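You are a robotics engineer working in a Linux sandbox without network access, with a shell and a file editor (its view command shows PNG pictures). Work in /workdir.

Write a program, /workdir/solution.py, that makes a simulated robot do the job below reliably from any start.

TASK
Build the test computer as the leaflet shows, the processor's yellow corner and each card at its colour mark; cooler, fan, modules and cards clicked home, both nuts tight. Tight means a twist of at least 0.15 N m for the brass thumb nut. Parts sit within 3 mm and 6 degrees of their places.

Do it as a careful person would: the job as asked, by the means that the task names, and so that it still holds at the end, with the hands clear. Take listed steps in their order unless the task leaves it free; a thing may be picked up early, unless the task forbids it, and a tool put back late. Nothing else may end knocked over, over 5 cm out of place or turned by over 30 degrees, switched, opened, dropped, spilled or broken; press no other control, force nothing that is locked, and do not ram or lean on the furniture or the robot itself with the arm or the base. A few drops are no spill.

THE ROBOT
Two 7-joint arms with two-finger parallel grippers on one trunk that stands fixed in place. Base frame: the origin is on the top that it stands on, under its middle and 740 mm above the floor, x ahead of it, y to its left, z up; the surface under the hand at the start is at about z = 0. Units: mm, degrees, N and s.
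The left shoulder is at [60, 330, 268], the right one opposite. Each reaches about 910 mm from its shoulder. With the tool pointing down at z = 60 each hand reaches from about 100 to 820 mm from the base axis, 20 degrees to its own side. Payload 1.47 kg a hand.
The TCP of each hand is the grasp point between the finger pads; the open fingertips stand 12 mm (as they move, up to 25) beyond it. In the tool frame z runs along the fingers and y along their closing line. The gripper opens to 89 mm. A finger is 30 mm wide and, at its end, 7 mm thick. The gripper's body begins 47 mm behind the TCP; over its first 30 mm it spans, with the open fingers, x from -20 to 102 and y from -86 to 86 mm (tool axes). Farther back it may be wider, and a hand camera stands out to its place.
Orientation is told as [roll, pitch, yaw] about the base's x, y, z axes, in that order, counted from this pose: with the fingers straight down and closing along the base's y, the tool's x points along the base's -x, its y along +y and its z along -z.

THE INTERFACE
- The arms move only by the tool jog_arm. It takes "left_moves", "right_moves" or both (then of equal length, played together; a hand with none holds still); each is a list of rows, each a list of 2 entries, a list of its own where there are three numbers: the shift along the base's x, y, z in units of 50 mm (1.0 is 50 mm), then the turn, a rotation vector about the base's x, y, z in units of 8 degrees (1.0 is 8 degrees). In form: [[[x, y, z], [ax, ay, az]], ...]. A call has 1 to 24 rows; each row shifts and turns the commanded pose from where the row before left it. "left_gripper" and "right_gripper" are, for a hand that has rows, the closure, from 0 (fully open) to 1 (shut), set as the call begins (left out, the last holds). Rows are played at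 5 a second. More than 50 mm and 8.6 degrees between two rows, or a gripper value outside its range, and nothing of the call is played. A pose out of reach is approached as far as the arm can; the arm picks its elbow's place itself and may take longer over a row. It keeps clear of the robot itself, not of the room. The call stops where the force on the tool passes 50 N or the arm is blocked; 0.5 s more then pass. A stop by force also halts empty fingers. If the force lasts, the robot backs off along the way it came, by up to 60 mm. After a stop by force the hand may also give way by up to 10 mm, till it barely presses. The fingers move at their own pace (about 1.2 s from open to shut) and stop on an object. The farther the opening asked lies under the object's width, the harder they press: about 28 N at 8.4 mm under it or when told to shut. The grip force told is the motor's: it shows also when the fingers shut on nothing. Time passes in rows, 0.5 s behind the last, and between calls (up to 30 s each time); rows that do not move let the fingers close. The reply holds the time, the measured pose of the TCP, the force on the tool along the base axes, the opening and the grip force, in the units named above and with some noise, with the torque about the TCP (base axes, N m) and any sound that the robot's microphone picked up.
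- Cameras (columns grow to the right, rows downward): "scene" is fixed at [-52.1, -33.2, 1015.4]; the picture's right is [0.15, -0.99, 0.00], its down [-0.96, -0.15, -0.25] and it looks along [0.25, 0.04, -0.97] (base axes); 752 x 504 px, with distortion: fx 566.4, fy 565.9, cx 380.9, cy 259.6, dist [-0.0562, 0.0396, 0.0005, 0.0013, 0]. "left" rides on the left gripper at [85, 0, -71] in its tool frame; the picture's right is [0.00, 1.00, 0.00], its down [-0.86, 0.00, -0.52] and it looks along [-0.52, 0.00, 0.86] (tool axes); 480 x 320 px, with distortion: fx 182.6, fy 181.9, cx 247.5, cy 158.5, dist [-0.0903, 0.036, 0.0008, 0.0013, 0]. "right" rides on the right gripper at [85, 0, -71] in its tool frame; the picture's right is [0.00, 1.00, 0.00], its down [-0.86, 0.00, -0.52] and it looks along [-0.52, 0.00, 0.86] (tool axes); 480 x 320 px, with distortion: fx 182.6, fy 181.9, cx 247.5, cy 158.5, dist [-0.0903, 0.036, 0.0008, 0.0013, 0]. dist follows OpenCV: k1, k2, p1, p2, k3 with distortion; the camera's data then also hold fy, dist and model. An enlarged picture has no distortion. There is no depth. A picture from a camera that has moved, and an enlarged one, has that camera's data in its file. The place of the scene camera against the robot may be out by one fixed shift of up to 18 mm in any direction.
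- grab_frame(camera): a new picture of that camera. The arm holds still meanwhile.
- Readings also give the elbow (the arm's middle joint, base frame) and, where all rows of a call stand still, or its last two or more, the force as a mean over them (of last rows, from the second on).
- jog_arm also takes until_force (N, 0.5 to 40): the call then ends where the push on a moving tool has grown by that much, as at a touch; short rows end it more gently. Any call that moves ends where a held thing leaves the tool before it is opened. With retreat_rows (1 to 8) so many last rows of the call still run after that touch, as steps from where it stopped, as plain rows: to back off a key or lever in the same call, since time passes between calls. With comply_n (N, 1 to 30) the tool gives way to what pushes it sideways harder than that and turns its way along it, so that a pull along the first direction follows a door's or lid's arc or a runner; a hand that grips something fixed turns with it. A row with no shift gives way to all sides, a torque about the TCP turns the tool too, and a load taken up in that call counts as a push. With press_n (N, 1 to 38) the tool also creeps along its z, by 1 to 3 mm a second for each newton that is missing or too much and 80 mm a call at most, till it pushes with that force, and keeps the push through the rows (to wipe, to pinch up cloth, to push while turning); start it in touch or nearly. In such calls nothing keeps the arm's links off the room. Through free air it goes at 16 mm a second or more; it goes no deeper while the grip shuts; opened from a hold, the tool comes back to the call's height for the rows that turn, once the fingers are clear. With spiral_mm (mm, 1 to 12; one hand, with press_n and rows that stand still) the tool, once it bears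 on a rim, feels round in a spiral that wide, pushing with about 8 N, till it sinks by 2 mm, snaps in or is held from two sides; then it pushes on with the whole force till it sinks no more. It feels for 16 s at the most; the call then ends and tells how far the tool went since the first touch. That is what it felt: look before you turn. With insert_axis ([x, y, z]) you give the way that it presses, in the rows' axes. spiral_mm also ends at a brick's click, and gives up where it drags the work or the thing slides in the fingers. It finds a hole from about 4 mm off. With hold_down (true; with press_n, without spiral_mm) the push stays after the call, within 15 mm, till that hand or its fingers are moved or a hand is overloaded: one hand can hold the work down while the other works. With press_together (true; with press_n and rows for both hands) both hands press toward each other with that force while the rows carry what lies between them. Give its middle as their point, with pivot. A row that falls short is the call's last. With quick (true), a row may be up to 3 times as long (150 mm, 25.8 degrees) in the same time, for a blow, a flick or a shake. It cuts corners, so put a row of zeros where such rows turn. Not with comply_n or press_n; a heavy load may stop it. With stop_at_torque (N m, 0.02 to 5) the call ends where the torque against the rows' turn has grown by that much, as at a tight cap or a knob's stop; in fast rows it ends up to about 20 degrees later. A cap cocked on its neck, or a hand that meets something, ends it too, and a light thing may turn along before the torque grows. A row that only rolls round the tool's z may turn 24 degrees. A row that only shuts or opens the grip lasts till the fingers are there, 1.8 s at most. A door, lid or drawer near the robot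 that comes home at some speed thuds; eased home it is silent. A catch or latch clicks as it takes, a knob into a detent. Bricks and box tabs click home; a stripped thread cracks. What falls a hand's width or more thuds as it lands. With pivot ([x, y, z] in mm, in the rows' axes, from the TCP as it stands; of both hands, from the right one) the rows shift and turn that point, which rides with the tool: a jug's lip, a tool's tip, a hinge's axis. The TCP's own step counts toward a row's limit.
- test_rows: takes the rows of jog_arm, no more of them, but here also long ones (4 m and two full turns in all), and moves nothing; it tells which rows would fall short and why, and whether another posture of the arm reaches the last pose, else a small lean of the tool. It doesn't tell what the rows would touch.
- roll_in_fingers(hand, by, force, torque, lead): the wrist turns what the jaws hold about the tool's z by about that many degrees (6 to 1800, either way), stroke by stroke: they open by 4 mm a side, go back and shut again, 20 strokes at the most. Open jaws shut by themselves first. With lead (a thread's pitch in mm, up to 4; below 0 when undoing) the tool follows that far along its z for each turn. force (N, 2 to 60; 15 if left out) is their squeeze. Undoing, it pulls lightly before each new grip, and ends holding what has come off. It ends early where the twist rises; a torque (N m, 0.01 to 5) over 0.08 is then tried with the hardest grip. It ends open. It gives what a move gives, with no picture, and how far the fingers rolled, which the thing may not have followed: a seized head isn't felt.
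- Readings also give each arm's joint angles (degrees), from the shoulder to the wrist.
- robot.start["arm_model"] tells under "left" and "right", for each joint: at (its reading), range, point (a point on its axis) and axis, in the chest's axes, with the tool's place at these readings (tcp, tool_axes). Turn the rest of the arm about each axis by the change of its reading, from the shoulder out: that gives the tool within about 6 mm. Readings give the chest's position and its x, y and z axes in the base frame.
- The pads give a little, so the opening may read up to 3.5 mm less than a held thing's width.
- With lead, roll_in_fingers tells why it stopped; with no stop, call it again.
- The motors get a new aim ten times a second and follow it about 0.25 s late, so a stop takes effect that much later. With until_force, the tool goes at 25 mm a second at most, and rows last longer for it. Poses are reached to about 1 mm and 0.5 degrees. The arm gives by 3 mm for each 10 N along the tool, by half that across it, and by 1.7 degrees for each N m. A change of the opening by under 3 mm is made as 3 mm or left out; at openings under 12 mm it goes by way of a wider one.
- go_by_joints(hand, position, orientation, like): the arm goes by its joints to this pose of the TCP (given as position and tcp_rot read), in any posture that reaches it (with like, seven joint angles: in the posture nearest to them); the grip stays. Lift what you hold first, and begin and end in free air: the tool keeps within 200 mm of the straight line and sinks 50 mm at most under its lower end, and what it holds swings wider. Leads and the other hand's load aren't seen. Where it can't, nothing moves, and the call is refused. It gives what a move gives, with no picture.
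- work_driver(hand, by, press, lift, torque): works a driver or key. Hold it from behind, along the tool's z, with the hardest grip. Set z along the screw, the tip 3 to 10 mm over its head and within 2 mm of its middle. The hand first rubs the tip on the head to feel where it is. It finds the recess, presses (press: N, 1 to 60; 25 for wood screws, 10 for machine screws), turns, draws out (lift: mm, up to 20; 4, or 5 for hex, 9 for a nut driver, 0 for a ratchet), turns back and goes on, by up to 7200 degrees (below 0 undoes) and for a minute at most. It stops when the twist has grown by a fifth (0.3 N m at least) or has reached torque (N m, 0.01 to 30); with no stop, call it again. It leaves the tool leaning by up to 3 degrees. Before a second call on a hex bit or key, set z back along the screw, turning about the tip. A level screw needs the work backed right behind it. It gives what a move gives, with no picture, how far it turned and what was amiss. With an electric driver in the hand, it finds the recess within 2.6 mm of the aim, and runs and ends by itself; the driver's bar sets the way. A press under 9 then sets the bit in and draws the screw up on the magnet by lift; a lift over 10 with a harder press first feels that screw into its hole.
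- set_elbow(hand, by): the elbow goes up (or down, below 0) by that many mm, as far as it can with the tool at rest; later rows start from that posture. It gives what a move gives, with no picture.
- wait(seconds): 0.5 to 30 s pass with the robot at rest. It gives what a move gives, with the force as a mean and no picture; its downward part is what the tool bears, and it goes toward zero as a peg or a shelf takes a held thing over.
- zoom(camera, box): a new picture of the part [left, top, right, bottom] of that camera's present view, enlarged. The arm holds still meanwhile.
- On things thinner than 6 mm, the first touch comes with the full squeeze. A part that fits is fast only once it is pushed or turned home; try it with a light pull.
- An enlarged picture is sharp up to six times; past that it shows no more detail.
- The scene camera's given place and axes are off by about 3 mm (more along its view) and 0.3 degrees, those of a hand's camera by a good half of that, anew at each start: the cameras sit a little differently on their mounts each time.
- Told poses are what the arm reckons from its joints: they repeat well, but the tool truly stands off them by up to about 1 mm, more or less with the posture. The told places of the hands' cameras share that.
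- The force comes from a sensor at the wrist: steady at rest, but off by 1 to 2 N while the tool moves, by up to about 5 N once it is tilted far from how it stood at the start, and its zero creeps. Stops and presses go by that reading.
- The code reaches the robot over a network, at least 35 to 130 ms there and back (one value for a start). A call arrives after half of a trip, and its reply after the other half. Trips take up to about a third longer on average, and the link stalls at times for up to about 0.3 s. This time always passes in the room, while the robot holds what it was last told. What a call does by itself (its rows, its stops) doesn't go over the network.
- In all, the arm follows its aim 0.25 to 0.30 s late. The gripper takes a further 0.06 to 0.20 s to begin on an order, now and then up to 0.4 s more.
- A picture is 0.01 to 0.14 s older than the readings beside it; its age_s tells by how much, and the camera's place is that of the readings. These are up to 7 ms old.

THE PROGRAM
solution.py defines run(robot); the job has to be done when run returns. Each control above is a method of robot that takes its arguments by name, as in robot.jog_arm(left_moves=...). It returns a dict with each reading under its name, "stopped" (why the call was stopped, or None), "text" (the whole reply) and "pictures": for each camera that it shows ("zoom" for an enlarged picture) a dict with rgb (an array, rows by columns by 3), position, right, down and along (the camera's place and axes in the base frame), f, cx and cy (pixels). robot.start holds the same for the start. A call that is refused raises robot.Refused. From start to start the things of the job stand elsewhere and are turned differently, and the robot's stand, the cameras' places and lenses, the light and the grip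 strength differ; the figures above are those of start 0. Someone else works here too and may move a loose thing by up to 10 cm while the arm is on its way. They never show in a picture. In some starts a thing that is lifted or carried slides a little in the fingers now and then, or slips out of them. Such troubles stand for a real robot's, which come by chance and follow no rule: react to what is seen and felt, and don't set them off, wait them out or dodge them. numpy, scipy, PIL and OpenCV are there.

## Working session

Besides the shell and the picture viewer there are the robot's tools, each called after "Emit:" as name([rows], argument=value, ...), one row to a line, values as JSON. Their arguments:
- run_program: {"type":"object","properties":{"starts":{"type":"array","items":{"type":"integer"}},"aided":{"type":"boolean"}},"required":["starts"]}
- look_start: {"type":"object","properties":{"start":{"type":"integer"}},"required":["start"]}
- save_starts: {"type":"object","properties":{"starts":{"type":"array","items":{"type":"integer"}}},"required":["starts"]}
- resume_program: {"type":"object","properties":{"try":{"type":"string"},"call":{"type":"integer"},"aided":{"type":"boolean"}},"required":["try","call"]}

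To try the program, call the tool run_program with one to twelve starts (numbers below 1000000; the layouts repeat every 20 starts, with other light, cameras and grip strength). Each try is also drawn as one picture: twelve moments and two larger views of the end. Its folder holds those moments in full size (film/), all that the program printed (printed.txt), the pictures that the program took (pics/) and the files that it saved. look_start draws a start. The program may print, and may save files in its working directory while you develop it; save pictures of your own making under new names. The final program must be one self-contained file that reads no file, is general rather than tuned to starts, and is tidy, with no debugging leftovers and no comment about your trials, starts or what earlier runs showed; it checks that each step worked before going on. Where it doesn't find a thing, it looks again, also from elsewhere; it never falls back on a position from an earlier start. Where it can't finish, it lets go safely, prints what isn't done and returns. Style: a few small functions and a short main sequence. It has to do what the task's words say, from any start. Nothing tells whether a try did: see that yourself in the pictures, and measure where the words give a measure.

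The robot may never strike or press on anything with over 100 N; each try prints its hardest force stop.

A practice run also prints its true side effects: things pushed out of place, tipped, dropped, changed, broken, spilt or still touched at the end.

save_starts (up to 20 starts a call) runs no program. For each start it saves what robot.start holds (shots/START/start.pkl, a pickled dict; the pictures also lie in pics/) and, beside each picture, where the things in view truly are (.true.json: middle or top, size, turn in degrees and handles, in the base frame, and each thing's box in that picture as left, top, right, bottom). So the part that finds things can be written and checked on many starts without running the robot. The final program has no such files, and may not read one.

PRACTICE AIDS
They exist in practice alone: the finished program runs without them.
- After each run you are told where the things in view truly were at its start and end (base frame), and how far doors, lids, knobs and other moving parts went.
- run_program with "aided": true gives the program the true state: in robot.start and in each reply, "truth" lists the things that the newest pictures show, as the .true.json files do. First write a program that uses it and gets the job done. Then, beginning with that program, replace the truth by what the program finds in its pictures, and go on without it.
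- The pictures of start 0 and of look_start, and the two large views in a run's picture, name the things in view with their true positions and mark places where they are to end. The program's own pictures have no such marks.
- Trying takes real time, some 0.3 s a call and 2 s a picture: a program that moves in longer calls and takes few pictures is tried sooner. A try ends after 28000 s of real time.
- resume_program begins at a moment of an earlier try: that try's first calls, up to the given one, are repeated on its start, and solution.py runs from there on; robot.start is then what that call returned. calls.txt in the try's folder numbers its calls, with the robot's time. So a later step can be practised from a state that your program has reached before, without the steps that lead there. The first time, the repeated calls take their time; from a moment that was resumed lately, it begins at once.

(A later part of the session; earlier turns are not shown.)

```bash
cd /workdir; cat src/f_room* src/g_finding*
```

```text
# ---------------------------------------------------------------- the things of the job

NOWHERE = upright(0, 0, -2000)
STROKE = 120    # how far the wrist turns a nut at a time


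class Thing:
    """A thing with its place on what carries it: another thing, a hand, or None for the room."""

    def __init__(self, name, shape, base=None, place=NOWHERE):
        self.name, self.shape, self.base, self.place = name, shape, base, place

    @property
    def pose(self):
        return self.place if self.base is None else self.base.pose @ self.place

    @property
    def middle(self):
        return apply(self.pose, self.shape.middle)

    @property
    def found(self):
        return self.pose[2, 3] > -1000

    def set(self, pose, base):
        self.base, self.place = base, pose if base is None else inv(base.pose) @ pose


@dataclass
class Kind:
    shape: Shape
    widths: tuple       # along its x, y and z, where the fingers can close on it
    tips: tuple         # heights on the part for the fingertips, the firmest first
    grip_yaws: tuple
    pitch: int          # how far the hand may lean about its closing line
    seat_yaws: tuple    # the turns in which it fits
    entry: float        # from first touching its seat to home
    force: float = 0    # the most that it may take to click home

    def __post_init__(self):
        self.is_board = 0 < self.widths[0] < 4
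        self.width = self.widths[0 if self.is_board else 1]
        self.core = -self.widths[2] / 2 * UP if self.is_board else self.shape.middle

    def width_in(self, grip):
        return self.widths[np.abs(grip[:3, 1]).argmax()]

    def is_edgewise(self, grip):
        """Whether the fingers close on the edges of a board."""
        return self.is_board and abs(grip[0, 1]) < 0.7

    def opening_for(self, grip):
        return self.width_in(grip) + (17 if self.shape is CARD and not self.is_edgewise(grip) else 10)

    def grip(self, tips, yaw, pitch=0, aside=0):
        """The tool's pose on the part, with the fingertips at this height."""
        pads = upright(0, aside, tips + 13 * abs(np.sin(np.radians(pitch))), yaw) @ DOWN @ frame(turn=(0, pitch, 0))
        return pads @ frame((0, 0, -fingertip(self.width)))

    def grips(self):
        """The tool's poses in which the part can be fitted, each after its worth."""
        pitches, asides = range(-self.pitch, self.pitch + 1, 10), (0, -15, 15) if self.is_board else (0,)
        for tips, yaw, pitch, aside in itertools.product(self.tips, self.grip_yaws, pitches, asides):
            yield 80 - 0.5 * abs(pitch) - 20 * self.tips.index(tips) - abs(aside), self.grip(tips, yaw, pitch, aside)


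KINDS = {'processor': Kind(PROCESSOR, (45, 45, 4.6), (-2.5, -0.5), (0, 180), 0, (0,), 6),
         'cooler': Kind(COOLER, (52, 52, 0), (3, 12), (0, 180), 20, (0, 180), 9, 30),
         'fan': Kind(FAN, (50, 50, 12), (1.5, 5), (0, 90, 180, 270), 20, (0, 90, 180, 270), 7.5, 30),
         'regulator': Kind(REGULATOR, (1.6, 66, 42), (-13, -9), (90, 270), 30, (0,), 7, 22),
         'memory module': Kind(MEMORY, (3.6, 0, 31), (-22, -17), (90, 270), 40, (-90, 90), 6, 22),
         'card': Kind(CARD, (1.6, 0, 70), (-16, -11), (90, 270), 30, (0,), 9, 22),
         'clamp bar': Kind(BAR, (0, 14, 8), (1,), (0, 180), 20, (0, 180), 19.5),
         'nut': Kind(NUT, (24, 24, 15), (1, 5.5), range(0, 360, 30), 0, range(0, 360, 30), 12)}


class Part(Thing):
    def __init__(self, kind, seat, holder=None, home=NOWHERE):
        super().__init__(kind, KINDS[kind].shape, holder, home)
        self.kind, self.seat, self.done, self.home = KINDS[kind], seat, False, Thing(kind, self.shape, holder, home)
        self.last_seen, self.missed_at = None, []
        self.ready, self.failed = False, []    # whether it can be fitted as it is held; grips that came to nothing

    @property
    def foot(self):
        return upright(0, 0, self.shape.skin[:, 2].min() + 3)

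    @property
    def bed(self):
        return apply(self.pose, self.shape.hull)[:, 2].min()

    @property
    def gripped_pose(self):
        """Its pose once the fingers have shut on it: a board that leans in its slot stands up."""
        foot, rights = self.pose @ self.foot, self.kind.is_board and tilt_of(self.pose) < 7
        return upright(*foot[:3, 3], yaw_of(foot)) @ inv(self.foot) if rights else self.pose

    def steadiness(self, pose):
        """How likely it is to stay in this pose, from 0 to 1: a board does not stand on its edge, save in its slot."""
        if not self.kind.is_board:
            return 1 if tilt_of(pose) < 25 or self.shape is NUT else 0.85
        at_home = np.linalg.norm(apply(pose, self.shape.middle) - self.home.middle) < 8
        return 1 if at_home else np.interp(abs(pose[2, 0]), (0.2, 0.4, 1), (0.5, 0.85, 1))

    def lose(self):
        self.last_seen = self.middle if self.found else self.last_seen
        self.set(NOWHERE, None)


class Room:
    def __init__(self, robot):
        self.robot, self.chassis = robot, Thing('chassis', CHASSIS)
        chips, cards = self.holders = Thing('chip holder', CHIP_HOLDER), Thing('card holder', CARD_HOLDER)
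        self.parts = [
            Part('processor', (*SOCKET, 24), chips, upright(-60, -10, 20)),
            Part('cooler', (*SOCKET, 28.5), chips, upright(-45, 62, 21)),
            Part('fan', (*SOCKET, 58.3), chips, upright(12, -10, 14)),
            Part('regulator', (*REGULATOR_SLOT, 59), chips, upright(70, 58, 54)),
            *(Part('memory module', (*slot, 48), chips, upright(-35, y, 43.3, -90))
              for slot, y in zip(MEMORY_SLOTS, (-66, -98))),
            *(Part('card', seat, cards, upright(x, -8.5, 84.3)) for seat, x in zip(CARD_SEATS[::-1], (15, -30, -75))),
            Part('clamp bar', (*np.mean(STUDS, 0), 98.2), cards, upright(70, -3, 19, 90)),
            *(Part('nut', (*stud, 106)) for stud in STUDS)]
        self.things = [self.chassis, *self.holders, *self.parts]
        self.clicks = 0    # catches that have taken since the last part was done, less those that have let go
        self.wall = -505   # the wall on the right stands beyond this y, and beyond all that is on the table
        self.arms = [Arm(robot, side, self) for side in ('right', 'left')]
        self.marks, self.before = {}, {}    # the card seat for each colour; each hand's wide view before this part
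        self.put_leaflet(420, 0)

    def put_leaflet(self, front, yaw):
        self.leaflet = upright(front, 0, 0, yaw) @ frame(turn=(0, 26, 0)), box((0, 200), (-330, 420), (0, 300))[None]

    def other(self, arm):
        return self.arms[arm is self.arms[0]]

    def solids(self, *without):
        return [(thing.pose, thing.shape.boxes) for thing in self.things if thing.found and thing not in without]

    def obstacles(self, *without):
        return self.solids(*without) + COLUMNS + [STAND, self.leaflet]

    def hand_room(self, tool, gap, part):
        """How far a hand that has come down to this pose keeps from everything but the part."""
        solids = near(self.solids(part) + [TABLE, STAND, self.leaflet], tool[:3, 3], 200)
        roughly = distance_to(solids, apply(tool, hand_skin(gap))).min()
        if roughly < -2:
            return roughly
        way = [backed(tool, distance) for distance in (0, 15, 30, 50, 80)]
        points = np.concatenate([apply(pose, hand_skin(gap, 12)) for pose in way[:3:2]])
        others = np.concatenate([apply(thing.pose, thing.shape.skin) for thing in self.things if thing is not part])
        others = others[(np.linalg.norm(others - tool[:3, 3], axis=1) < 170) & (others[:, 2] > points[:, 2].min() - 8)]
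        hands = [(pose, hand_boxes(gap)) for pose in way]
        return min(distance_to(solids, points).min(), distance_to(hands, others).min(initial=99))


def approach(room, arm, part, pose, grip, turns=()):
    """How much room the arm has to hold the part at this pose, and to turn it so; and the posture to come from."""
    tool = pose @ grip
    way = [above(backed(tool, 50), part, inv(grip)), backed(tool, 50), tool]
    space = 5 + 10 * room.hand_room(tool, part.kind.width_in(grip) + 10, part)
    if space < 2 * TOO_TIGHT:
        return space, None
    posture, margin = arm.posture_for(way + [pose @ upright(0, 0, 0, turn) @ grip for turn in turns])
    return min(margin, space), posture


def best_seat(room, arm, part, grip):
    """The room that the arm has at the seat, the posture to come from, and the part's pose on the chassis."""
    best = -1e4, None, None
    for yaw in part.kind.seat_yaws:
        seat, turns = upright(*part.seat, yaw), (-STROKE / 2, -STROKE) if part.shape is NUT else ()
        margin, posture = approach(room, arm, part, room.chassis.pose @ seat, grip, turns)
        best = max(best, (margin, posture, seat), key=by_worth)
        if margin > 30:
            break
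    return best


# ---------------------------------------------------------------- finding the things

MAP = np.dstack(np.mgrid[0:620:4, -600:600:4]).astype(float)    # places on the table
GREEN, BLUE = (100, 175, 0.15), (185, 230, 0.15)                # from and to which hue, and the least saturation
PAINTS = {PROCESSOR: (245, 350, 0.06), REGULATOR: (20, 65, 0.25), MEMORY: GREEN, NUT: (20, 65, 0.25)}
BOARD_TURNS = [np.outer(range(-40, 41, 20), (0, 1, 0)), 180 * np.eye(3)] * 2    # a board looks much alike after these
LIKELY, CLEAR = 0.1, 0.35                                       # how surely a loose part is recognised


def measure(room, thing, views, doubt, pivot=None):
    """Corrects the thing's pose from the views; tells how surely it was there, or 0."""
    pivot = frame(thing.middle) if pivot is None else pivot
    match = fit(thing.shape, views, Guess(thing.pose, pivot, doubt), room.solids(thing))
    if match.share > SURE:
        thing.set(match.pose, thing.base)
    return match.share * (match.share > SURE)


def measure_waiting(room, part, views, doubt):
    """Measures a part that waits to be picked; a board may lean either way in its slot."""
    if part.base in room.arms:
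        return measure(room, part, views, (doubt, 1, 1, 0.5, doubt + 1, 2 * doubt), part.pose @ frame(part.kind.core))
    if part.kind.is_board and part.base:
        return measure(room, part, views, (doubt / 1.5, doubt / 1.5, 0.3, 0.2, 3, doubt / 3), part.pose @ part.foot)
    askew = 2 if len(views) > 1 and not part.base else 0.3
    return measure(room, part, views, (doubt, doubt, askew, askew / 2, askew / 2, doubt))


def overlook(room):
    """Parks the arms and takes a wide view from each."""
    for thing in room.chassis, *room.holders:
        if thing.found:
            thing.place = upright(*thing.place[:2, 3], 0, yaw_of(thing.place))
    for arm in sorted(room.arms, key=lambda arm: arm.pose[1, 3] * arm.chain.mirror):
        arm.park()
    return {arm: arm.look_round((300, -170 * arm.chain.mirror, 0)) for arm in room.arms}


def nearest_first(room, point):
    return sorted(room.arms, key=lambda arm: np.linalg.norm(arm.pose[:3, 3] - point))


def balanced(view):
    """The view's picture without its colour cast."""
    return (view.rgb * 128 / view.grey).astype(np.float32)


def has_hue(rgb, hues):
    hue, saturation, _ = cv2.split(cv2.cvtColor(rgb, cv2.COLOR_RGB2HSV))
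    return (hues[0] < hue) & (hue < hues[1]) & (saturation > hues[2])


def mapped(view, picture, height):
    """A picture of the view laid out on the map, as if all that it shows were at this height."""
    spots = view.project(np.dstack([MAP, np.full(MAP.shape[:2], height)])).astype(np.float32)
    return cv2.remap(picture.astype(np.float32), spots, None, cv2.INTER_LINEAR)


def rectangles(views, hues, plate, count):
    """Poses in which a plate, given as a box, best covers what has these hues."""
    mask = np.max([mapped(view, has_hue(balanced(view), hues), plate[2] + plate[5]) for view in views], 0)
    around, scores = np.dstack(np.mgrid[-180:181:4, -180:181:4]), []
    for yaw in range(0, 180, 3):
        out = (np.abs(around @ upright(0, 0, 0, yaw)[:2, :2]) - plate[3:5]).max(2)
        scores.append(cv2.filter2D(mask, -1, 2. * (out < 0) - (out < 12), borderType=cv2.BORDER_CONSTANT))
    scores = np.array(scores)
    for _ in range(count):
        turn, *cell = np.unravel_index(scores.argmax(), scores.shape)
        scores[:, np.linalg.norm(MAP - MAP[*cell], axis=2) < 170] = 0
        for quarter in range(4):
            yield upright(*MAP[*cell], 0, 3 * turn + 90 * quarter) @ frame(-plate[:3] * (1, 1, 0))


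def locate(room, thing, wide):
    """Finds the chassis or a holder, where it was or else by its colour."""
    def check(arm):
        view = arm.look(thing.pose[:3, 3], 170)
        seen = measure(room, thing, [view], (3, 3, 3, 0.1, 0.1, 1.5))
        thing.place = upright(*view.ground(view.project(thing.pose[:3, 3]), 0), yaw_of(thing.pose))
        return seen

    if thing.found and check(nearest_first(room, thing.middle)[0]):
        return
    loaded = Shape(thing.shape.boxes, [thing.shape.edges] + [
        turned(part.shape.edges[::3], part.place) for part in room.parts if part.base is thing])
    plate = (GREEN, CHASSIS.boxes[1], 1) if thing is room.chassis else (BLUE, thing.shape.boxes[0], 2)
    matches = [fit(loaded, [wide[nearest_first(room, pose[:3, 3])[0]]], Guess(pose, pose, (6, 6, 3, 0.1, 0.1, 3)), [])
               for pose in rectangles(wide.values(), *plate)]
    thing.place = max(matches, key=lambda match: match.share).pose
    if not any(map(check, nearest_first(room, thing.middle))):
        thing.place = NOWHERE
        raise Trouble(f'the {thing.name} is not to be seen')


def sharp(view):
    """Where the view has clear edges."""
    smooth = np.log(cv2.GaussianBlur(balanced(view), (0, 0), 0.8) + 20)
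    return cv2.morphologyEx(smooth, cv2.MORPH_GRADIENT, np.ones((3, 3))).max(2) > 0.2


def locate_leaflet(room, wide):
    """Takes the nearest long edge across the far side of the table for the leaflet's foot."""
    edges = np.max([mapped(view, sharp(view) & ~view.cover(room.solids(), 6), 0) for view in wide.values()], 0)
    points, lines = MAP[(edges > 0.3) & (MAP[..., 0] > 360)], [(600, 0, 0)]
    for yaw in range(-10, 11):
        counts = np.bincount((points @ (1, np.tan(np.radians(yaw))) // 4).astype(int))
        lines += [(4 * k, yaw, counts[k]) for k in np.flatnonzero(counts > 45)[:3]]
    nearest = min(lines)[0]
    room.put_leaflet(*max((line for line in lines if line[0] < nearest + 30), key=lambda line: line[2] - line[0] / 2)[:2])


def main_colour(views, points, solids):
    """Which of red, green and blue (0, 1 or 2) the points show most."""
    colours = np.concatenate([view.colours(points[view.shows(points, solids)]) for view in views])
    if len(colours) < 3:
        raise Trouble('a colour is not to be seen')
    return np.median(colours - colours.mean(1, keepdims=True), 0).argmax()


def read_marks(room):
    middles = [apply(room.chassis.pose, (*mark.mean(0), 15.5)) for mark in MARKS]
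    views = [arm.look(middles[1], 150) for arm in room.arms]
    for view in views:
        seen = fit(CHASSIS, [view], Guess(room.chassis.pose, room.chassis.pose, (3, 3, 0.3, 0.1, 0.1, 0.5)), [])
        view.move(room.chassis.pose @ inv(seen.pose))
    spread = np.c_[np.r_[circle(0, 0, 2), circle(0, 0, 4)], np.zeros(24)]
    marks = {main_colour(views, middle + spread, room.solids()): seat for middle, seat in zip(middles, CARD_SEATS)}
    if len(marks) < 3:
        raise Trouble('the colour marks cannot be told apart')
    room.marks = marks


def changes(view, before):
    """Where the view differs from an earlier one from about the same place."""
    spots = np.dstack(np.meshgrid(*map(np.arange, view.rgb.shape[1::-1])))
    source = before.project(view.ground(spots, 15)).astype(np.float32)
    now, then = (np.log(cv2.GaussianBlur(rgb, (0, 0), 0.7) + 30) for rgb in (
        balanced(view), cv2.remap(balanced(before), source, None, cv2.INTER_LINEAR, borderMode=cv2.BORDER_REPLICATE)))
    return np.maximum(now - cv2.dilate(then, np.ones((3, 3))), cv2.erode(then, np.ones((3, 3))) - now).max(2) > 0.15


def unexplained(room, view, before):
    """Where the view shows something that is not accounted for."""
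    colours = cv2.GaussianBlur(balanced(view), (0, 0), 1)
    odd = (sharp(view) | has_hue(colours, (70, 350, 0.12))) & ~view.cover(room.obstacles(), 3)
    for holder in room.holders:
        bare = view.cover([(holder.pose, holder.shape.boxes[:1])], -3) & ~view.cover(room.solids(holder), 5)
        odd |= bare & ~has_hue(colours, BLUE)
    if before:
        odd |= changes(view, before)
    filled = cv2.morphologyEx(odd.astype(np.uint8), cv2.MORPH_CLOSE, np.ones((5, 5)))
    return cv2.morphologyEx(filled, cv2.MORPH_OPEN, np.ones((5, 5)))


def suspects(room, view, before):
    """The places and radii of the things in the view that are not accounted for."""
    blobs = cv2.dilate(unexplained(room, view, before), np.ones((7, 7)))
    for contour in cv2.findContours(blobs, cv2.RETR_EXTERNAL, cv2.CHAIN_APPROX_SIMPLE)[0]:
        middle, radius = cv2.minEnclosingCircle(view.ground(contour[:, 0], 15)[:, :2].astype(np.float32))
        if 0 < middle[0] < 640 and abs(middle[1]) < 620:
            yield np.r_[middle, 15], radius - 6


def likeness(view, shape, pose):
    """How well what lies within the outline stands out and has the thing's own colour or grain, from 0 to 1."""
    def share(mask):
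        return (mask & inside).sum() / max(inside.sum(), 1)

    inside, distinct = view.cover([(pose, shape.boxes)], -1), contrast(view, shape, pose)
    if shape is COOLER:
        distinct = max(distinct, share(sharp(view)), 0.5)
    return distinct ** 2 * (min(share(has_hue(balanced(view), PAINTS[shape])) / 0.3, 1) if shape in PAINTS else 1)


def recognise(room, part, views, place, reach=1):
    """How surely the part lies near the place, in any way, from 0 to 1; and its likeliest pose."""
    shape, solids, slack, eye = part.shape, room.solids(part), 1 + part.shape.radius / 15, views[0].eye
    twins = [other.middle for other in room.parts if other.shape is shape and other is not part]

    def refit(pose, views):
        pivot = frame(apply(pose, shape.middle) - eye) @ views[0].camera
        pose, share, least = fit(shape, views, Guess(pose, pivot, (slack, slack, 6, 7, 7, 7)), solids)
        sight = unit(apply(pose, shape.middle) - eye)
        alone = all(np.linalg.norm(np.cross(twin - eye, sight)) > 9 for twin in twins)
        looks = (share + least) / 2 * np.mean([likeness(view, shape, pose) for view in views])
        sunk = -distance_to(solids + [TABLE], apply(pose, shape.skin)).min() * (len(views) > 1)
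        return alone * part.steadiness(pose) * np.interp(sunk, (4, 11), (1, 0.4)) * looks, pose

    columns = np.c_[circle(*place[:2], 0.6 * shape.radius), np.zeros(12)] + np.arange(8, 30)[:, None, None] * UP
    bed = part.bed if part.found else 8 + np.median((distance_to(solids, columns) < 2).sum(0))
    poses = likely_poses(shape, views[0], place, reach * (5 + 7 * slack), bed)
    poses = [pose for _, pose in sorted((refit(pose, views[:1]) for pose in poses), key=by_worth)[-8:]]
    best = max((refit(pose, views) for pose in poses + [part.pose] * int(part.found)), key=by_worth)
    for turns in BOARD_TURNS if part.kind.is_board else ():
        poses = [best[1] @ frame(part.kind.core, turn) @ frame(-part.kind.core) for turn in turns]
        best = max(best, *(refit(pose, views) for pose in poses), key=by_worth)
    return best


def put_at_rest(room, part, pose, view, doubt=12):
    """Takes this for the loose part's pose: on what lies under it, and the right way round of those that look alike."""
    middle = apply(pose, part.shape.middle)
    if part.shape is BAR and tilt_of(pose) > 90:
        pose = pose @ frame((0, 0, 8), (180, 0, 0))
    if part.shape is REGULATOR and wrong_face(pose, view):
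        pose = pose @ upright(0, 0, 0, 180)
    if tilt_of(pose) < 7:
        pose = upright(*middle, yaw_of(pose)) @ frame(-part.shape.middle)
    points, away = apply(pose, part.shape.hull), unit(middle - view.eye)
    steps, solids = np.linspace(-doubt, doubt, 97), near(room.solids(part) + [TABLE], middle, part.shape.radius + 15)
    gaps = np.array([distance_to(solids, points + step * away).min() for step in steps])
    part.set(frame(steps[(np.abs(gaps) + 0.1 * np.abs(steps)).argmin()] * away) @ pose, None)
    if part.shape is NUT:
        part.place = part.pose @ upright(0, 0, 0, np.degrees(np.arctan2(pose[2, 1], pose[2, 0])))
    if part.shape is PROCESSOR and tilt_of(pose) < 60:
        part.place = part.pose @ upright(0, 0, 0, 90 * yellow_corner(part, view))


def wrong_face(pose, view):
    """Whether the regulator clearly shows its bare back where this pose has its row of components, or the reverse."""
    row, bare = (view.colours(apply(pose, np.linspace((0, -28, z), (0, 28, z))))[:, 0] for z in (-26, -7))
    facing_eye = unit(apply(inv(pose), view.eye))[0]
    return abs(facing_eye) > 0.5 and (facing_eye < 0) != (np.mean(row < 0.7 * bare) > 0.2)


def yellow_corner(part, view):
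    """By how many quarter turns the processor's yellow corner is off the one where it is taken to be."""
    patch = np.c_[circle(-17.3, -17.3, 1.2), np.full(12, 2.6)]
    corners = [view.colours(apply(part.pose @ upright(0, 0, 0, 90 * k), patch)) for k in range(4)]
    return np.argmax([np.median(colours[:, 1] - colours[:, 2]) for colours in corners])


def search_from(room, part, wide, before):
    """Looks closer at what these wide views show, the likeliest first; tells whether the part is there."""
    last = room.holders[0].middle if part.last_seen is None else part.last_seen
    places = [] if part.last_seen is None else [(200, 1, nearest_first(room, last)[0], np.r_[last[:2], 20])]
    for arm, view in wide.items():
        for place, radius in suspects(room, view, before.get(arm)):
            size = np.exp(-abs(np.log(max(radius, 1) / part.shape.radius)))
            far = np.linalg.norm(place - last) / 2 + np.linalg.norm(place - view.eye)
            if size > 0.35:
                places.append((far - 400 * size, min(1.5 * size, 1), arm, place))
    best = LIKELY, None, None
    for _, size, arm, place in sorted(places, key=by_worth)[:10]:
        view = arm.look(place, max(85, part.shape.radius + 25))
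        worth, pose = recognise(room, part, [view], place)
        in_vain = sum(np.linalg.norm(apply(pose, part.shape.middle) - old) < 25 for old in part.missed_at)
        best = max(best, (worth * size * 0.6 ** in_vain, pose, view), key=by_worth)
        if best[0] > CLEAR:
            break
    if best[2]:
        put_at_rest(room, part, *best[1:])
    if best[0] > CLEAR:
        room.wall = min(room.wall, part.middle[1] - 35)
    return part.found


def search_elsewhere(room, part):
    """Looks for the part from other places than where the arms are parked."""
    for arm, (x, y) in itertools.product(room.arms, ((300, 0), (380, -200), (380, 200), (480, -60))):
        try:
            arm.go(upright(x, y * arm.chain.mirror, 420, 180) @ DOWN)
        except Trouble:
            continue
        found = search_from(room, part, {arm: arm.look_round(arm.pose[:3, 3] * (0.85, 1, 0))}, {})
        arm.park()
        if found:
            return
    raise Trouble('it is not to be seen')


def survey(room):
    """Finds the chassis, the holders, the leaflet and the parts that wait to be fitted."""
    for arm in room.arms:
        if arm.mount is arm.told_mount and arm.gap > OPEN - 1:
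            arm.calibrate()
    wide = overlook(room)
    for thing in room.chassis, *room.holders:
        locate(room, thing, wide)
    locate_leaflet(room, wide)
    if not room.marks:
        read_marks(room)
    waiting = [part for part in room.parts if part.base not in (room.chassis, *room.arms)]
    for part in waiting:
        if not part.found or not any(is_there(room, arm, part) for arm in nearest_first(room, part.middle)):
            part.lose()
    for part in sorted(waiting, key=lambda part: (part.shape is NUT, part.shape is COOLER)):
        if not part.found:
            search_from(room, part, wide, room.before)


def is_there(room, arm, part):
    view = arm.look(part.middle, max(85, part.shape.radius + 25))
    if not measure_waiting(room, part, [view], 3):
        return False
    if part.shape is PROCESSOR and yellow_corner(part, view):
        put_at_rest(room, part, part.pose, view)
    return True


def inspect(room, part):
    """Finds out from close by just how a loose part lies."""
    def choices():
        points, solids = apply(part.pose, random.choice(part.shape.skin, 60)), room.obstacles(part)
        for arm, yaw, back in itertools.product(room.arms, range(0, 360, 45), (30, -40, 120)):
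            hover = upright(*part.middle[:2], 175 + part.shape.radius, yaw) @ DOWN @ frame((back, 0, 0))
            posture, margin = arm.posture_for([hover])
            hidden = hidden_by(solids, (hover @ arm.mount)[:3, 3], points + 2 * UP).mean()
            yield margin - abs(back - 30) / 8 - 30 * hidden + random.uniform(0, 8), arm, hover, posture

    worth, arm, hover, posture = max(choices(), key=by_worth)
    if worth < -40:
        raise Trouble('it is out of reach')
    arm.travel(posture, hover)
    arm.grip(OPEN)
    views, = arm.look_twice(part.middle, part.shape.radius + 40)
    worth, pose = recognise(room, part, views, part.middle)
    if worth < CLEAR:    # it may have rolled or toppled
        worth, pose = max((worth, pose), recognise(room, part, views, part.middle, 2.3), key=by_worth)
    if worth < LIKELY:
        part.missed_at.append(part.middle)
        raise Trouble('it is not where it was')
    put_at_rest(room, part, pose, views[0], 4)
```

```bash
cd /workdir; cat src/h_taking*
```

```text
# ---------------------------------------------------------------- taking the parts

LEANS = range(-30, 76, 5)    # about the closing line; above 0 the hand's camera is on the upper side
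TIP, SHUT_TIPS = fingertip(0) * UP, block(0, 0, 15, 7, fingertip(0) - 41, fingertip(0))[None]


def holds(arm, width):
    return max(0.87 * width - 2, 0.7) < arm.gap < width + 3


def leaning(heading, roll, lean):
    """A tool's turn from the bearing and slope of its closing line, and its lean about that line."""
    return frame(turn=(0, 0, heading - 90)) @ frame(turn=(roll, 0, 0)) @ DOWN @ frame(turn=(0, lean, 0))


def pinches(part):
    """Grips across any side of a loose part. The deep, central ones from which it can be righted are worth most."""
    kind, pose, bed, radius = part.kind, part.pose, part.bed, part.shape.radius
    for axis in random.choice(np.flatnonzero(kind.widths), 6000):
        spin = upright(0, 0, 0, random.uniform(0, 360) if part.shape is NUT else 0)
        line, width = (pose @ spin)[:3, axis] * random.choice((-1, 1)), kind.widths[axis]
        askew, lean, tip = random.choice((0, random.uniform(-22, 22))), random.uniform(-32, 65), fingertip(width)
        roll = np.degrees(np.arcsin(line[2].clip(-1, 1))) + askew
        if abs(roll) > 45:
            continue
        tool = frame(apply(pose, kind.core)) @ leaning(np.degrees(np.arctan2(line[1], line[0])), roll, lean)
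        tool = tool @ frame((random.normal() * (0.35 * radius + 3), 0, 15 - tip))
        tool = backed(tool, max(bed + 1.5 - lowest(tool, width + 5), 0) + max(random.normal() * 0.4 * radius, 0))
        x, y, z = apply(inv(tool) @ pose, part.shape.hull).T
        between, pressed = y[(np.abs(x) < 17) & (z < tip + 1)], y[(np.abs(x) < 12) & (z < tip - 2)]
        if len(pressed) and np.ptp(pressed) > 0.8 * width and np.ptp(between) < width + 5 and z.min() > -44:
            grip = inv(pose) @ tool @ frame((0, (between.min() + between.max()) / 2, 0))
            x, _, z = apply(inv(grip), part.shape.middle)
            pitch, sideways = np.degrees([np.arctan2(grip[2, 0], -grip[2, 2]), np.arcsin(grip[2, 1].clip(-1, 1))])
            left = 0 if kind.is_board else max(LEANS[0] - pitch, pitch - 55, abs(sideways))
            left += 40 * (part.shape is COOLER and axis == 1 and left > 60)    # it would roll back over its tab
            worth = 3 * min(tip - z, 12) - abs(x) + 1.5 * x * grip[2, 0] - left - 0.1 * abs(pitch) * (not kind.is_board)
            yield worth - 0.2 * abs(lean) - abs(askew) - 0.5 * abs(roll), grip


def edge_grips(part):
    """Grips on a lying board that leave the other hand room: from end to end, or across it to one side.

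    A level hand gets its tips down beside the board; one that is at the board's slant needs room under it.
    """
    kind, far = part.kind, min(38, part.shape.boxes[0, 4] - 11)
    places = [(2, aside, abs(aside) / 2) for aside in {-far, -22, 22, far}] + [(1, 0, 30)] * bool(kind.widths[1])
    for (axis, aside, worth), line, lean in itertools.product(places, (-1, 1), (0, -15, 15)):
        x, y, z = line * part.pose[:3, axis]
        width, slant = kind.widths[axis], np.degrees(np.arcsin(np.clip(z, -1, 1)))
        for roll, depth in (0, width / 2 * abs(z)), (slant, 4):
            tips = frame(apply(part.pose, kind.core + (0, aside, 0))) @ leaning(np.degrees(np.arctan2(y, x)), roll, lean)
            if abs(slant) < 44:
                tool = tips @ frame((0, 0, depth + 4 * bool(lean) - fingertip(width)))
                yield worth - abs(lean) - abs(slant - roll) - abs(roll) / 3, inv(part.pose) @ tool


def grips_beside(part, held):
    """The grips for fitting a board that keep clear of a hand that holds it so."""
    hand, fingers = [(held, hand_boxes(part.kind.width_in(held)))], hand_skin(20, 8)
    return [(worth, grip) for worth, grip in part.kind.grips() if distance_to(hand, apply(grip, fingers)).min() > 3]


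def room_onward(room, arm, part, grip):
    """The room at the seat for this grip, or for the other hand if the part has to be passed to it."""
    if not part.kind.is_edgewise(grip):
        return best_seat(room, arm, part, grip)[0]
    return 25 * any(best_seat(room, room.other(arm), part, second)[0] > 0 for _, second in grips_beside(part, grip))


def best_grip(room, part, grips, arms, for_seat=True):
    """The arm, grip and first posture that leave most room at the part, and at its seat if it is to go there."""
    best, pose = (-1e3, None), part.gripped_pose
    for worth, grip in sorted(grips, key=by_worth, reverse=True):
        if worth < best[0]:
            break
        shut = 5 + 10 * room.hand_room(pose @ grip, part.kind.width_in(grip) + 2, part)
        for arm in arms:
            failures = sum(arm is other and alike(pose @ grip, tool) for other, tool in part.failed)
            most = worth - 0.02 * abs(pose[1, 3] - arm.chain.points[0, 1]) - 12 * failures
            needed = max(25 + best[0] - most, TOO_TIGHT)
            if needed < min(25, shut):
                margin, posture = approach(room, arm, part, pose, grip)
                if for_seat and margin > needed:
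                    margin = min(margin, room_onward(room, arm, part, grip))
                if margin > needed:
                    best = most + min(margin, shut, 25) - 25, (arm, grip, posture)
    return best[1]


def reach_for(room, part, arm, grip, posture):
    """Closes in on the part, looking again at each stage, till the fingers are round it."""
    def tool():
        pads = part.gripped_pose @ grip @ PAD
        plumb = deeper and tilt_of(pads @ DOWN) < 5
        return (upright(*pads[:3, 3], yaw_of(pads @ DOWN)) @ DOWN if plumb else pads) @ inv(PAD)

    views, seen, lies_flat = [], 0, part.shape is PROCESSOR and part.bed < 17
    deeper = 8 if part.kind.is_edgewise(grip) else 3 * lies_flat    # down till they touch beside a thin part
    note('pick', arm.side, 'tilt', tilt_of(part.pose), 'tool tilt', tilt_of(tool() @ DOWN), 'mid', apply(inv(grip), part.shape.middle)) #DEV
    arm.travel(posture, above(backed(tool(), 50), part, inv(grip)))
    arm.grip(part.kind.opening_for(grip))
    clear = min(apply(part.pose, part.shape.skin)[:, 2].max() + 12 - lowest(tool(), arm.gap), 50)
    for span, doubt in (40, 3), (5, 1):
        views.append(arm.look(part.middle, part.shape.span + span))
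        before, seen = seen, measure_waiting(room, part, views, doubt)
        if seen <= 0.6 * before:
            raise Trouble('it is not where it was')
        arm.glide(backed(tool(), clear), until_force=8)
    arm.glide(backed(tool(), 3 + deeper / 2), within=0.7, until_force=6)
    if arm.touch(backed(tool(), -deeper)) > 2.5 + deeper:
        raise Trouble('the fingers met something')
    if deeper:
        note('edge', (inv(tool()) @ arm.pose)[:3, 3], arm.force) #DEV
        arm.jog(backed(arm.pose, fingertip(part.kind.width_in(grip)) - fingertip(arm.gap) - 2))


def pick(room, part, arm, grip, posture):
    part.failed.append((arm, part.gripped_pose @ grip))
    reach_for(room, part, arm, grip, posture)
    arm.grip(0)
    place = frame((inv(arm.pose) @ part.gripped_pose @ grip)[:3, 3] * (1, 0, 1)) @ inv(grip)
    if part.kind.is_edgewise(grip) and arm.gap < 6:    # it may have tipped up between the pads
        place = inv(part.kind.grip(-part.kind.widths[2], -90 * np.sign(grip[1, 0]), aside=grip[1, 3]))
    if not holds(arm, part.kind.width_in(inv(place))):
        if part.base in room.holders:
            part.set(part.pose, None)
        raise Trouble('the fingers missed it')
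    part.failed.pop()
    part.base, part.place = arm, place


def free_spots(room, part):
    """Places on the table with much room round them and in easy reach of both hands, each after its worth."""
    spots = MAP[35:115:5, 50:251:5].reshape(-1, 2) @ np.eye(2, 3) + 5 * UP
    free = distance_to(room.obstacles(part), spots) - part.shape.radius
    away = np.linalg.norm(spots[:, None, :2] - [arm.chain.points[0, :2] for arm in room.arms], axis=2)
    worth = np.minimum(free, 70) - 0.3 * np.maximum(np.abs(away - 480) - 170, 0).sum(1) - 1e3 * (free < 15)
    for _ in range(8):
        best = worth.argmax()
        yield worth[best], spots[best] * (1, 1, 0)
        worth[np.linalg.norm(spots - spots[best], axis=1) < 50] -= 100


def lay_down(room, arm, part):
    """Sets the held part on a free place of the table: a board as flat as the hand can, any other as upright."""
    def choices():
        spots = list(free_spots(room, part))
        for lean, roll in itertools.product(LEANS, (0, -40, 40)):
            tool = leaning(90, roll, lean)
            pose = tool @ part.place
            bottom = apply(pose, part.shape.hull)[:, 2].min()
            drop = max(bottom + 1.5 - lowest(tool, arm.gap), 0)
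            tilt = np.degrees(np.arccos(min(abs(pose[2, 0]), 1))) if part.kind.is_board else tilt_of(pose)
            tool = frame(-apply(pose, part.shape.middle) * (1, 1, 0) + (drop - bottom) * UP) @ tool
            for (worth, spot), yaw in itertools.product(spots, range(0, 360, 30)):
                yield worth / 3 - tilt - drop - 0.1 * abs(lean) - 0.4 * abs(roll), upright(*spot, yaw) @ tool

    for _, tool in sorted(choices(), key=by_worth, reverse=True):
        margin, posture = approach(room, arm, part, tool @ part.place, inv(part.place))
        if margin > 12:
            break
    else:
        raise Trouble('there is no room to set it down')
    note('lay', tool[:3, 3], 'tool tilt', tilt_of(tool @ DOWN), 'part tilt', tilt_of(tool @ part.place), 'margin', margin) #DEV
    arm.travel(posture, above(backed(tool, 50), part, part.place))
    if not arm.jog(backed(tool, 25), until_force=6):
        arm.touch(backed(tool, -3), 2.5)
    part.set(part.pose, None)
    arm.grip(arm.gap + 12)
    arm.rise()


def hand_over(room, giver, part):
    """Passes a board that is held by its edges to the other hand, which takes its faces; else lays it down."""
    held, mirror = inv(part.place), giver.chain.mirror
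    slant = frame(turn=(-45 * mirror, 0, 0)) @ upright(0, 0, 0, 90 * mirror * np.sign(held[0, 2]))
    meetings = [upright(340, 0, 290, yaw) @ slant @ held for yaw in (0, -15, 15, -30, 30)]
    margin, meeting = max(((min(giver.posture_for([tool])[1], 20), tool) for tool in meetings), key=by_worth)
    if margin > 0:
        giver.go(meeting)
    choice = margin > 0 and best_grip(room, part, grips_beside(part, held), [room.other(giver)])
    if not choice:
        return lay_down(room, giver, part)
    try:
        pick(room, part, *choice)
        part.ready = True
    except Trouble as trouble:
        print(f'{part.name}: {trouble}')
    idle = room.other(part.base)
    idle.grip(idle.gap + 14)
    idle.jog(idle.aim @ frame((0, 0, -110)), 15)
    idle.park()
    if not part.ready:
        lay_down(room, giver, part)


def pushes(room, part):
    """Pushes that take a loose part toward where there is more room: worth, the tool's pose, and the shift."""
    solids, radius, bed = near(room.obstacles(part) + [TABLE], part.middle, 200), part.shape.radius, part.bed
    points, middle = apply(part.pose, part.shape.skin), part.middle
    funnel = np.concatenate([np.c_[circle(*middle[:2], 0.7 * radius + 8 + height / 2), np.full(12, bed + height)]
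                             for height in (4, 25, 50, 80)])
    for heading in range(0, 360, 15):
        lane = upright(*middle[:2], 0, heading)
        shifts, (x, y, z) = np.arange(0, 51, 5)[:, None] * lane[:3, 0], apply(inv(lane) @ part.pose, part.shape.hull).T
        sunk = (distance_to(solids, points + 2.5 * UP + shifts[:, None]) < 0).sum(1)
        shifts = shifts[:np.argmax(np.r_[sunk > sunk[0] + 1, True]) + 1]
        worths = np.minimum(distance_to(solids, funnel + shifts[:, None]), 20).mean(1) + np.arange(len(shifts)) / 4
        worths -= np.linalg.norm(middle + shifts - (330, 0, 0), axis=1) / 20
        for _ in range(60):
            tool = leaning(random.uniform(0, 360), *random.normal(size=2) * (12, 15))
            aside, height = random.normal() * 0.3 * radius, bed + max(0.5, random.uniform(-0.3, 0.8) * (z.max() - bed))
            tool[1:3, 3] = aside - fingertip(0) * tool[1, 2], height - lowest(tool, 0)
            hand, met = apply(tool, hand_skin(0, 30)), (np.abs(y - aside) < 20) & (z > height)
            overlap = -distance_to([(tool, SHUT_TIPS)], np.c_[np.full(len(y), apply(tool, TIP)[0]), y, z]).min()
            if overlap > 0.5 and met.any():
                tool[0, 3] = x[met].min() - 2.5 - hand[hand[:, 2] < z.max() + 5, 0].max()
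                free = distance_to(solids, apply(lane @ tool, hand_skin(0)) + shifts[:, None]).min(1) > 0
                steps = np.argmin(np.r_[free, False]) - 1
                if steps > 1:
                    worth = worths[steps] + 1.5 * min(overlap, 4) - abs(aside) / 10 - tilt_of(tool @ DOWN) / 20
                    yield worth, lane @ tool, shifts[steps]


def push(room, part, choices):
    """Makes the best of these pushes for which an arm has room, with its shut fingertips."""
    def untried_worth(choice):
        return choice[0] - 2 * sum(alike(choice[1], tool) for _, tool in part.failed)

    for (_, tool, shift), arm in itertools.product(sorted(choices, key=untried_worth, reverse=True), room.arms):
        way = [frame(share * shift) @ tool for share in (0, 0.5, 1)]
        if all(room.hand_room(pose, 0, part) > 0 for pose in way):
            posture, margin = arm.posture_for([above(tool), *way, above(way[-1])])
            if margin > 5:
                break
    else:
        raise Trouble('no hand can get at it')
    note('push', arm.side, shift, 'tool tilt', tilt_of(tool @ DOWN), 'z', lowest(tool, 0) - part.bed) #DEV
    part.failed.append((arm, tool))
    arm.travel(posture, above(tool))
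    arm.grip(0)
    arm.glide(raised(tool, 10), until_force=6)
    arm.touch(raised(tool, -1.5), 2.5)
    start = arm.pose
    arm.jog(frame(shift) @ arm.aim, 3, until_force=5)
    arm.jog(frame(-2 * unit(shift)) @ arm.aim)
    part.set(frame((arm.pose - start)[:3, 3] * (1, 1, 0)) @ part.pose, part.base)
    note('pushed', (arm.pose - start)[:3, 3]) #DEV
    arm.rise()


def is_stuck(room, part):
    """Whether a loose part has something over it, or has withstood the last two tries."""
    way = apply(part.pose, part.shape.skin) + np.arange(25, 100, 3)[:, None, None] * UP
    in_slot = part.kind.is_board and tilt_of(part.pose) < 7
    return not in_slot and (len(part.failed) % 3 == 2 or distance_to(room.solids(part), way).min() < -2.5)


def fetch(room, part):
    """Picks the part up, if possible in a grip in which it can be fitted; failing that, pushes it elsewhere."""
    if not part.found:
        search_elsewhere(room, part)
    if part.base is None:
        inspect(room, part)
    wide, is_board = overlook(room), part.kind.is_board
    room.before = room.before or wide
    if part.base is None and is_stuck(room, part):
        return push(room, part, pushes(room, part))
    choice = tilt_of(part.pose) < (60 if is_board else 30) and best_grip(room, part, part.kind.grips(), room.arms)
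    part.ready = bool(choice)
    choice = choice or is_board and best_grip(room, part, edge_grips(part), room.arms)
    choice = choice or best_grip(room, part, pinches(part), room.arms, for_seat=False)
    if not choice:
        return push(room, part, pushes(room, part) if part.base is None else [])
    pick(room, part, *choice)
    part.base.rise()
    if not holds(part.base, part.kind.width_in(inv(part.place))):
        raise Trouble('it slipped out')


def take(room, part):
    """Gets the part into a hand, in a grip in which it can be fitted; first rights, moves or passes it if need be."""
    for _ in range(9):
        if part.base not in room.arms:
            fetch(room, part)
        elif part.ready:
            return
        elif part.kind.is_edgewise(inv(part.place)):
            hand_over(room, part.base, part)
        else:
            lay_down(room, part.base, part)
    raise Trouble('it cannot be got into a good grip')
```

```bash
cd /workdir; cat src/i_fitting* src/j_main*
```

```text
# ---------------------------------------------------------------- fitting the parts

SLIDES = (1.5, 0.3, 1.5, 0.3, 2, 0.3), (4, 0.3, 7, 0.3, 4, 0.3), (5, 0.3, 7, 0.3, 14, 0.3)    # in the fingers
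TWIST = 0.22    # N m, for the nuts


def measure_held(part, views, fingers):
    """Corrects the part's place in the fingers, where it may have slid."""
    best, weights = Match(None, SURE - 0.05, 0), (1, 0.03, 1, 8, 1, 0.03) if part.kind.is_board else 1
    for doubt in SLIDES:
        match = fit(part.shape, views, Guess(fingers @ part.place, fingers @ PAD, np.array(doubt) * weights), [])
        best = match if match.share > best.share + 0.05 else best
        if best.share > 0.85:
            break
    if best.pose is None:
        raise Trouble('it is not seen in the fingers')
    part.place = inv(fingers) @ best.pose
    if part.kind.is_board:
        tilt = np.degrees(np.arcsin(part.place[1, 2]))
        note('tilt', tilt) #DEV
        part.place = PAD @ frame(turn=(-tilt, 0, 0)) @ inv(PAD) @ part.place


def show(room, arm, part):
    """Shows a board to the other hand's camera, since its own sees it edge on; a card's colour tells its seat."""
    mirror = arm.chain.mirror
    arm.go(upright(330, 30 * mirror, 290, 180 - 17.4 * mirror) @ DOWN)
    view = room.other(arm).look(apply(arm.pose, (0, 0, 28)), part.shape.radius + 15)
    fingers, share, _ = fit(FINGER_BACKS, [view], Guess(arm.pose, arm.pose, (1.5, 0.01, 1.5, 0.01, 0.01, 0.01)), [])
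    if share < SURE:
        raise Trouble('the fingers are not to be seen')
    view.hand = [(fingers, hand_boxes(arm.gap))]
    measure_held(part, [view], fingers)
    if part.shape is CARD:
        pose, faces = fingers @ part.place, np.mgrid[-1:2:2, -50:51:10, -54:0:6].reshape(3, -1).T
        part.seat = room.marks[main_colour([view], apply(pose, faces), [(pose, CARD.boxes)])]


def stud_offset(room, arm, part):
    """By how much the part's stud, or the one nearer to the camera, stands off its place on the chassis."""
    tips = [room.chassis.pose @ upright(*stud, 118) for stud in STUDS if abs(stud[0] - part.seat[0]) < 100]
    tip = min(tips, key=lambda tip: np.linalg.norm((tip - arm.pose @ arm.mount)[:3, 3]))
    pose, share, _ = fit(STUD, [arm.look(tip[:3, 3], 25)], Guess(tip, tip, (1.5, 1.5, 0.2, 0.01, 0.01, 0.01)), [])
    return frame((inv(tip) @ pose)[:3, 3] * (share > 0.6))


def line_up(room, arm, part, aside):
    """Brings the part to just over its seat, measuring both on the way; gives the seat, and the tool's pose for it."""
    def seated():
        return room.chassis.pose @ seat @ inv(part.place) @ frame((0, aside, 0))

    if part.kind.is_board:
        show(room, arm, part)
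    margin, posture, seat = best_seat(room, arm, part, inv(part.place))
    note('seat', margin, yaw_of(seat)) #DEV
    if margin < 2 * TOO_TIGHT:
        if not part.kind.is_board:
            lay_down(room, arm, part)
        raise Trouble('its seat cannot be reached in this grip')
    arm.travel(posture, above(backed(seated(), 50), part, part.place))
    if not measure(room, room.chassis, *arm.look_twice(apply(room.chassis.pose, part.seat), 110), (2.5, 2.5, 1.5, 0.1, 0.1, 1)):
        raise Trouble('the chassis is not where it was')
    if not part.kind.is_board:
        measure_held(part, [arm.look(part.middle, part.shape.span + 10)], arm.pose)
    if part.shape in (BAR, NUT):
        seat = stud_offset(room, arm, part) @ seat
    arm.glide(above(seated(), part, part.place), within=2)
    arm.glide(raised(seated(), part.kind.entry + 10), until_force=8)
    view = arm.look(apply(room.chassis.pose, part.seat), 75)
    if len(view.edges(CHASSIS, room.chassis.pose, room.solids(room.chassis))[0]) > 40:
        measure(room, room.chassis, [view], (0.3, 0.3, 0.2, 0.05, 0.05, 0.1))
    if not part.kind.is_board:
        measure_held(part, [view], arm.pose)
    arm.glide(raised(seated(), part.kind.entry + 2), within=0.5, until_force=6)
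    return seat, seated()


def touches(arm, part, seated):
    """Lowers the part over its seat, then over places round it; gives each time how high it came to rest."""
    for x, y in (0, 0), *circle(0, 0, 1.2, 4), *circle(0, 0, 2.2, 8):
        arm.glide(frame((x, y, part.kind.entry + 2)) @ seated, 4, within=0.5)
        arm.touch(frame((x, y, -4)) @ seated)
        note('touch', arm.pose[2, 3] - seated[2, 3]) #DEV
        yield arm.pose[2, 3] - seated[2, 3]


def click_in(arm, part, seated):
    """Presses the part home, and with it what has come loose under it. Pins must first slip in under a light push."""
    entered = seated[2, 3] + (20 if part.kind.is_board else 3.5)
    for _ in touches(arm, part, seated):
        if arm.pose[2, 3] > entered:
            arm.bear_down(12, entered)
            note('pressed', (inv(seated) @ arm.pose)[:3, 3], arm.force) #DEV
            arm.ease()
        if arm.pose[2, 3] < entered + 0.5:
            arm.bear_down(part.kind.force, seated[2, 3] - 4, 6 * part.kind.is_board)
            arm.ease()
            break
    note('press', arm.room.clicks, (inv(seated) @ arm.pose)[:3, 3]) #DEV
    return arm.room.clicks > 0


def feel_in(arm, part, seated):
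    """Lowers the part till it, or the fingers, come to rest on more than a rim."""
    sunk = any(height < 7.5 for height in touches(arm, part, seated))
    arm.ease()
    return sunk


def start_thread(arm, part, seated):
    """Feels the nut onto its stud and turns it under a light push; a light pull shows whether the thread took it."""
    unloaded = arm.force
    height = arm.touch(raised(seated, 0))
    arm.feel_round()
    note('touch', height, 'sank to', (inv(seated) @ arm.pose)[:3, 3]) #DEV
    start = arm.aim
    arm.twist(STROKE, press_n=6)
    arm.relax()
    for _ in range(5):
        arm.jog(raised(arm.aim, 2), 1)
        note('pull', arm.force - unloaded) #DEV
        if unloaded[2] - arm.force[2] > 3.5:
            arm.ease()
            arm.grip(part.kind.width + 10)
            arm.jog(start)
            return True
    return False


def put(room, part):
    """Puts the held part in its place and lets go of it."""
    arm, insert = part.base, click_in if part.kind.force else start_thread if part.shape is NUT else feel_in
    for aside in (0, 1.3, -1.3) if part.kind.is_board else (0, 0):    # a board may stand on the lip of its slot
        seat, seated = line_up(room, arm, part, aside)
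        if insert(arm, part, seated):
            part.base, part.place = room.chassis, seat
            arm.grip(part.kind.width + 8)
            return arm
        arm.rise()
    if not part.kind.is_board:
        lay_down(room, arm, part)
    raise Trouble('it did not go in')


def return_to(room, part):
    """Brings a hand back over a part that is on its seat; its fingers go round a nut."""
    _, grip = next(part.kind.grips())
    _, posture, seat, arm = max(((*best_seat(room, arm, part, grip), arm) for arm in room.arms), key=by_worth)
    arm.travel(posture, above(backed(room.chassis.pose @ seat @ grip, 50), part, inv(grip)))
    if part.shape is NUT:
        part.place = seat
        if not measure(room, part, *arm.look_twice(part.middle, 45), (2, 2, 5, 0.3, 0.3, 0.1)):
            part.lose()
            raise Trouble('it is not on its stud')
        reach_for(room, part, arm, raised(grip, 3), posture)
        part.place = seat
    return arm


def tighten(part, arm):
    """Runs the nut down its stud, stroke by stroke, till it bears the twist without turning."""
    start = upright(*arm.pose[:2, 3], part.pose[2, 3] + 6.5 + fingertip(part.kind.width), yaw_of(arm.pose @ DOWN)) @ DOWN
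    for _ in range(30):
        arm.glide(start, within=2)
        arm.yield_through([STILL] * 4, gap=0, comply_n=2)
        tight = holds(arm, part.kind.width) and arm.twist(STROKE, stop_at_torque=TWIST)
        note('T', arm.reply[arm.side + '_wrist_torque']) #DEV
        arm.play([STILL], part.kind.width + 8)
        if tight:
            return
    raise Trouble('it does not get tight')


def nudges(room, part):
    """Pushes on the lid of a processor that lies on the rim of its socket, from the side on which it rides up."""
    wanted = part.seat - part.place[:3, 3] + 30 * part.place[:3, 2]
    for heading, turn in itertools.product(range(0, 360, 90), (0, 180)):
        way = upright(0, 0, 0, heading)[:3, 0]
        tips = frame(apply(part.place, -23.5 * way + 3 * UP)) @ leaning(heading + turn, 0, 0)
        shift = way * (5 + max((part.seat - part.place[:3, 3]) @ way, 0))
        yield wanted @ way, room.chassis.pose @ raised(tips, fingertip(0)), room.chassis.pose[:3, :3] @ shift


def check_seat(room, part, arm):
    """Measures a part that has been let go against the chassis, from the same two places."""
    for _ in range(5):
        arm.grip(OPEN)
        wide, close = arm.look_twice(part.middle, 110, part.shape.span + 15)
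        seen = measure(room, room.chassis, wide, (1, 1, 0.3, 0.05, 0.05, 0.5))
        seen = seen and measure(room, part, close, (2.5, 2.5, 1.5, 2, 2, 2))
        off, most_off, most_tilt = part.place[:3, 3] - part.seat, *((2, 1.6) if part.shape is PROCESSOR else (3, 3))
        note('check', off, tilt_of(part.place), yaw_of(part.place)) #DEV
        if seen and np.abs(off[:2]).max() < most_off and abs(off[2]) < 2 and tilt_of(part.place) < most_tilt:
            return
        if not seen or part.shape is not PROCESSOR:
            break
        push(room, part, nudges(room, part))
    if part.shape is not NUT:
        part.set(part.pose, None)
    raise Trouble('it does not sit right')


# ---------------------------------------------------------------- the job

PATIENCE = 20    # troubles with one kind of part


def draw_back(room):
    """Sees what the hands still hold, and lifts them clear of the work."""
    for arm in room.arms:
        arm.call('wait', seconds=0.5)
        arm.aim, load = arm.pose, arm.load()
        if load and not holds(arm, load.kind.width_in(inv(load.place))):
            seat = room.chassis.pose @ upright(*load.seat)
            if load.shape is NUT and np.linalg.norm((load.pose - seat)[:2, 3]) < 12:    # it may be on its stud
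                load.set(seat, room.chassis)
            else:
                load.lose()
        if not arm.load() and arm.gap < OPEN - 10:
            arm.grip(arm.gap + 10)
        arm.rise()


def install(room, part):
    if part.shape is PROCESSOR and part.base is None and alike(part.pose, room.chassis.pose @ upright(*part.seat)):
        part.set(part.pose, room.chassis)
    if part.base is room.chassis:
        arm = return_to(room, part)
    else:
        take(room, part)
        arm = put(room, part)
    if part.shape is NUT:
        tighten(part, arm)
    arm.rise()
    if not part.kind.force:
        check_seat(room, part, arm)


def persist(room, parts):
    """Installs parts of one kind, in any order. After any trouble it looks at everything afresh and tries again."""
    troubles, troubled = 0, False
    while parts and troubles < PATIENCE:
        try:
            if troubled:
                draw_back(room)
                if parts[0].base is None:
                    parts[0].lose()
            if troubled or not room.marks:
                survey(room)
            if troubled and parts[0].base in (None, *room.holders):
                parts.append(parts.pop(0))    # another one may be in its way
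            troubled = False
            install(room, parts[0])
            parts.pop(0).done, room.clicks, room.before = True, 0, {}
        except (Trouble, room.robot.Refused) as trouble:
            print(f'{parts[0].name}: {trouble}')
            troubles, troubled = troubles + 1, True
    return not parts


def finish(room):
    """Sets down what a hand still holds and takes both hands away from the work."""
    try:
        draw_back(room)
        for arm in room.arms:
            if arm.load():
                lay_down(room, arm, arm.load())
            arm.park()
    except (Trouble, room.robot.Refused) as trouble:
        print(f'While drawing back: {trouble}')


def run(robot):
    room = Room(robot)
    built = all(persist(room, [part for part in room.parts if part.name == name]) for name in KINDS)
    finish(room)
    print('The computer is built.' if built else 'Not done: ' + ', '.join(p.name for p in room.parts if not p.done))
```

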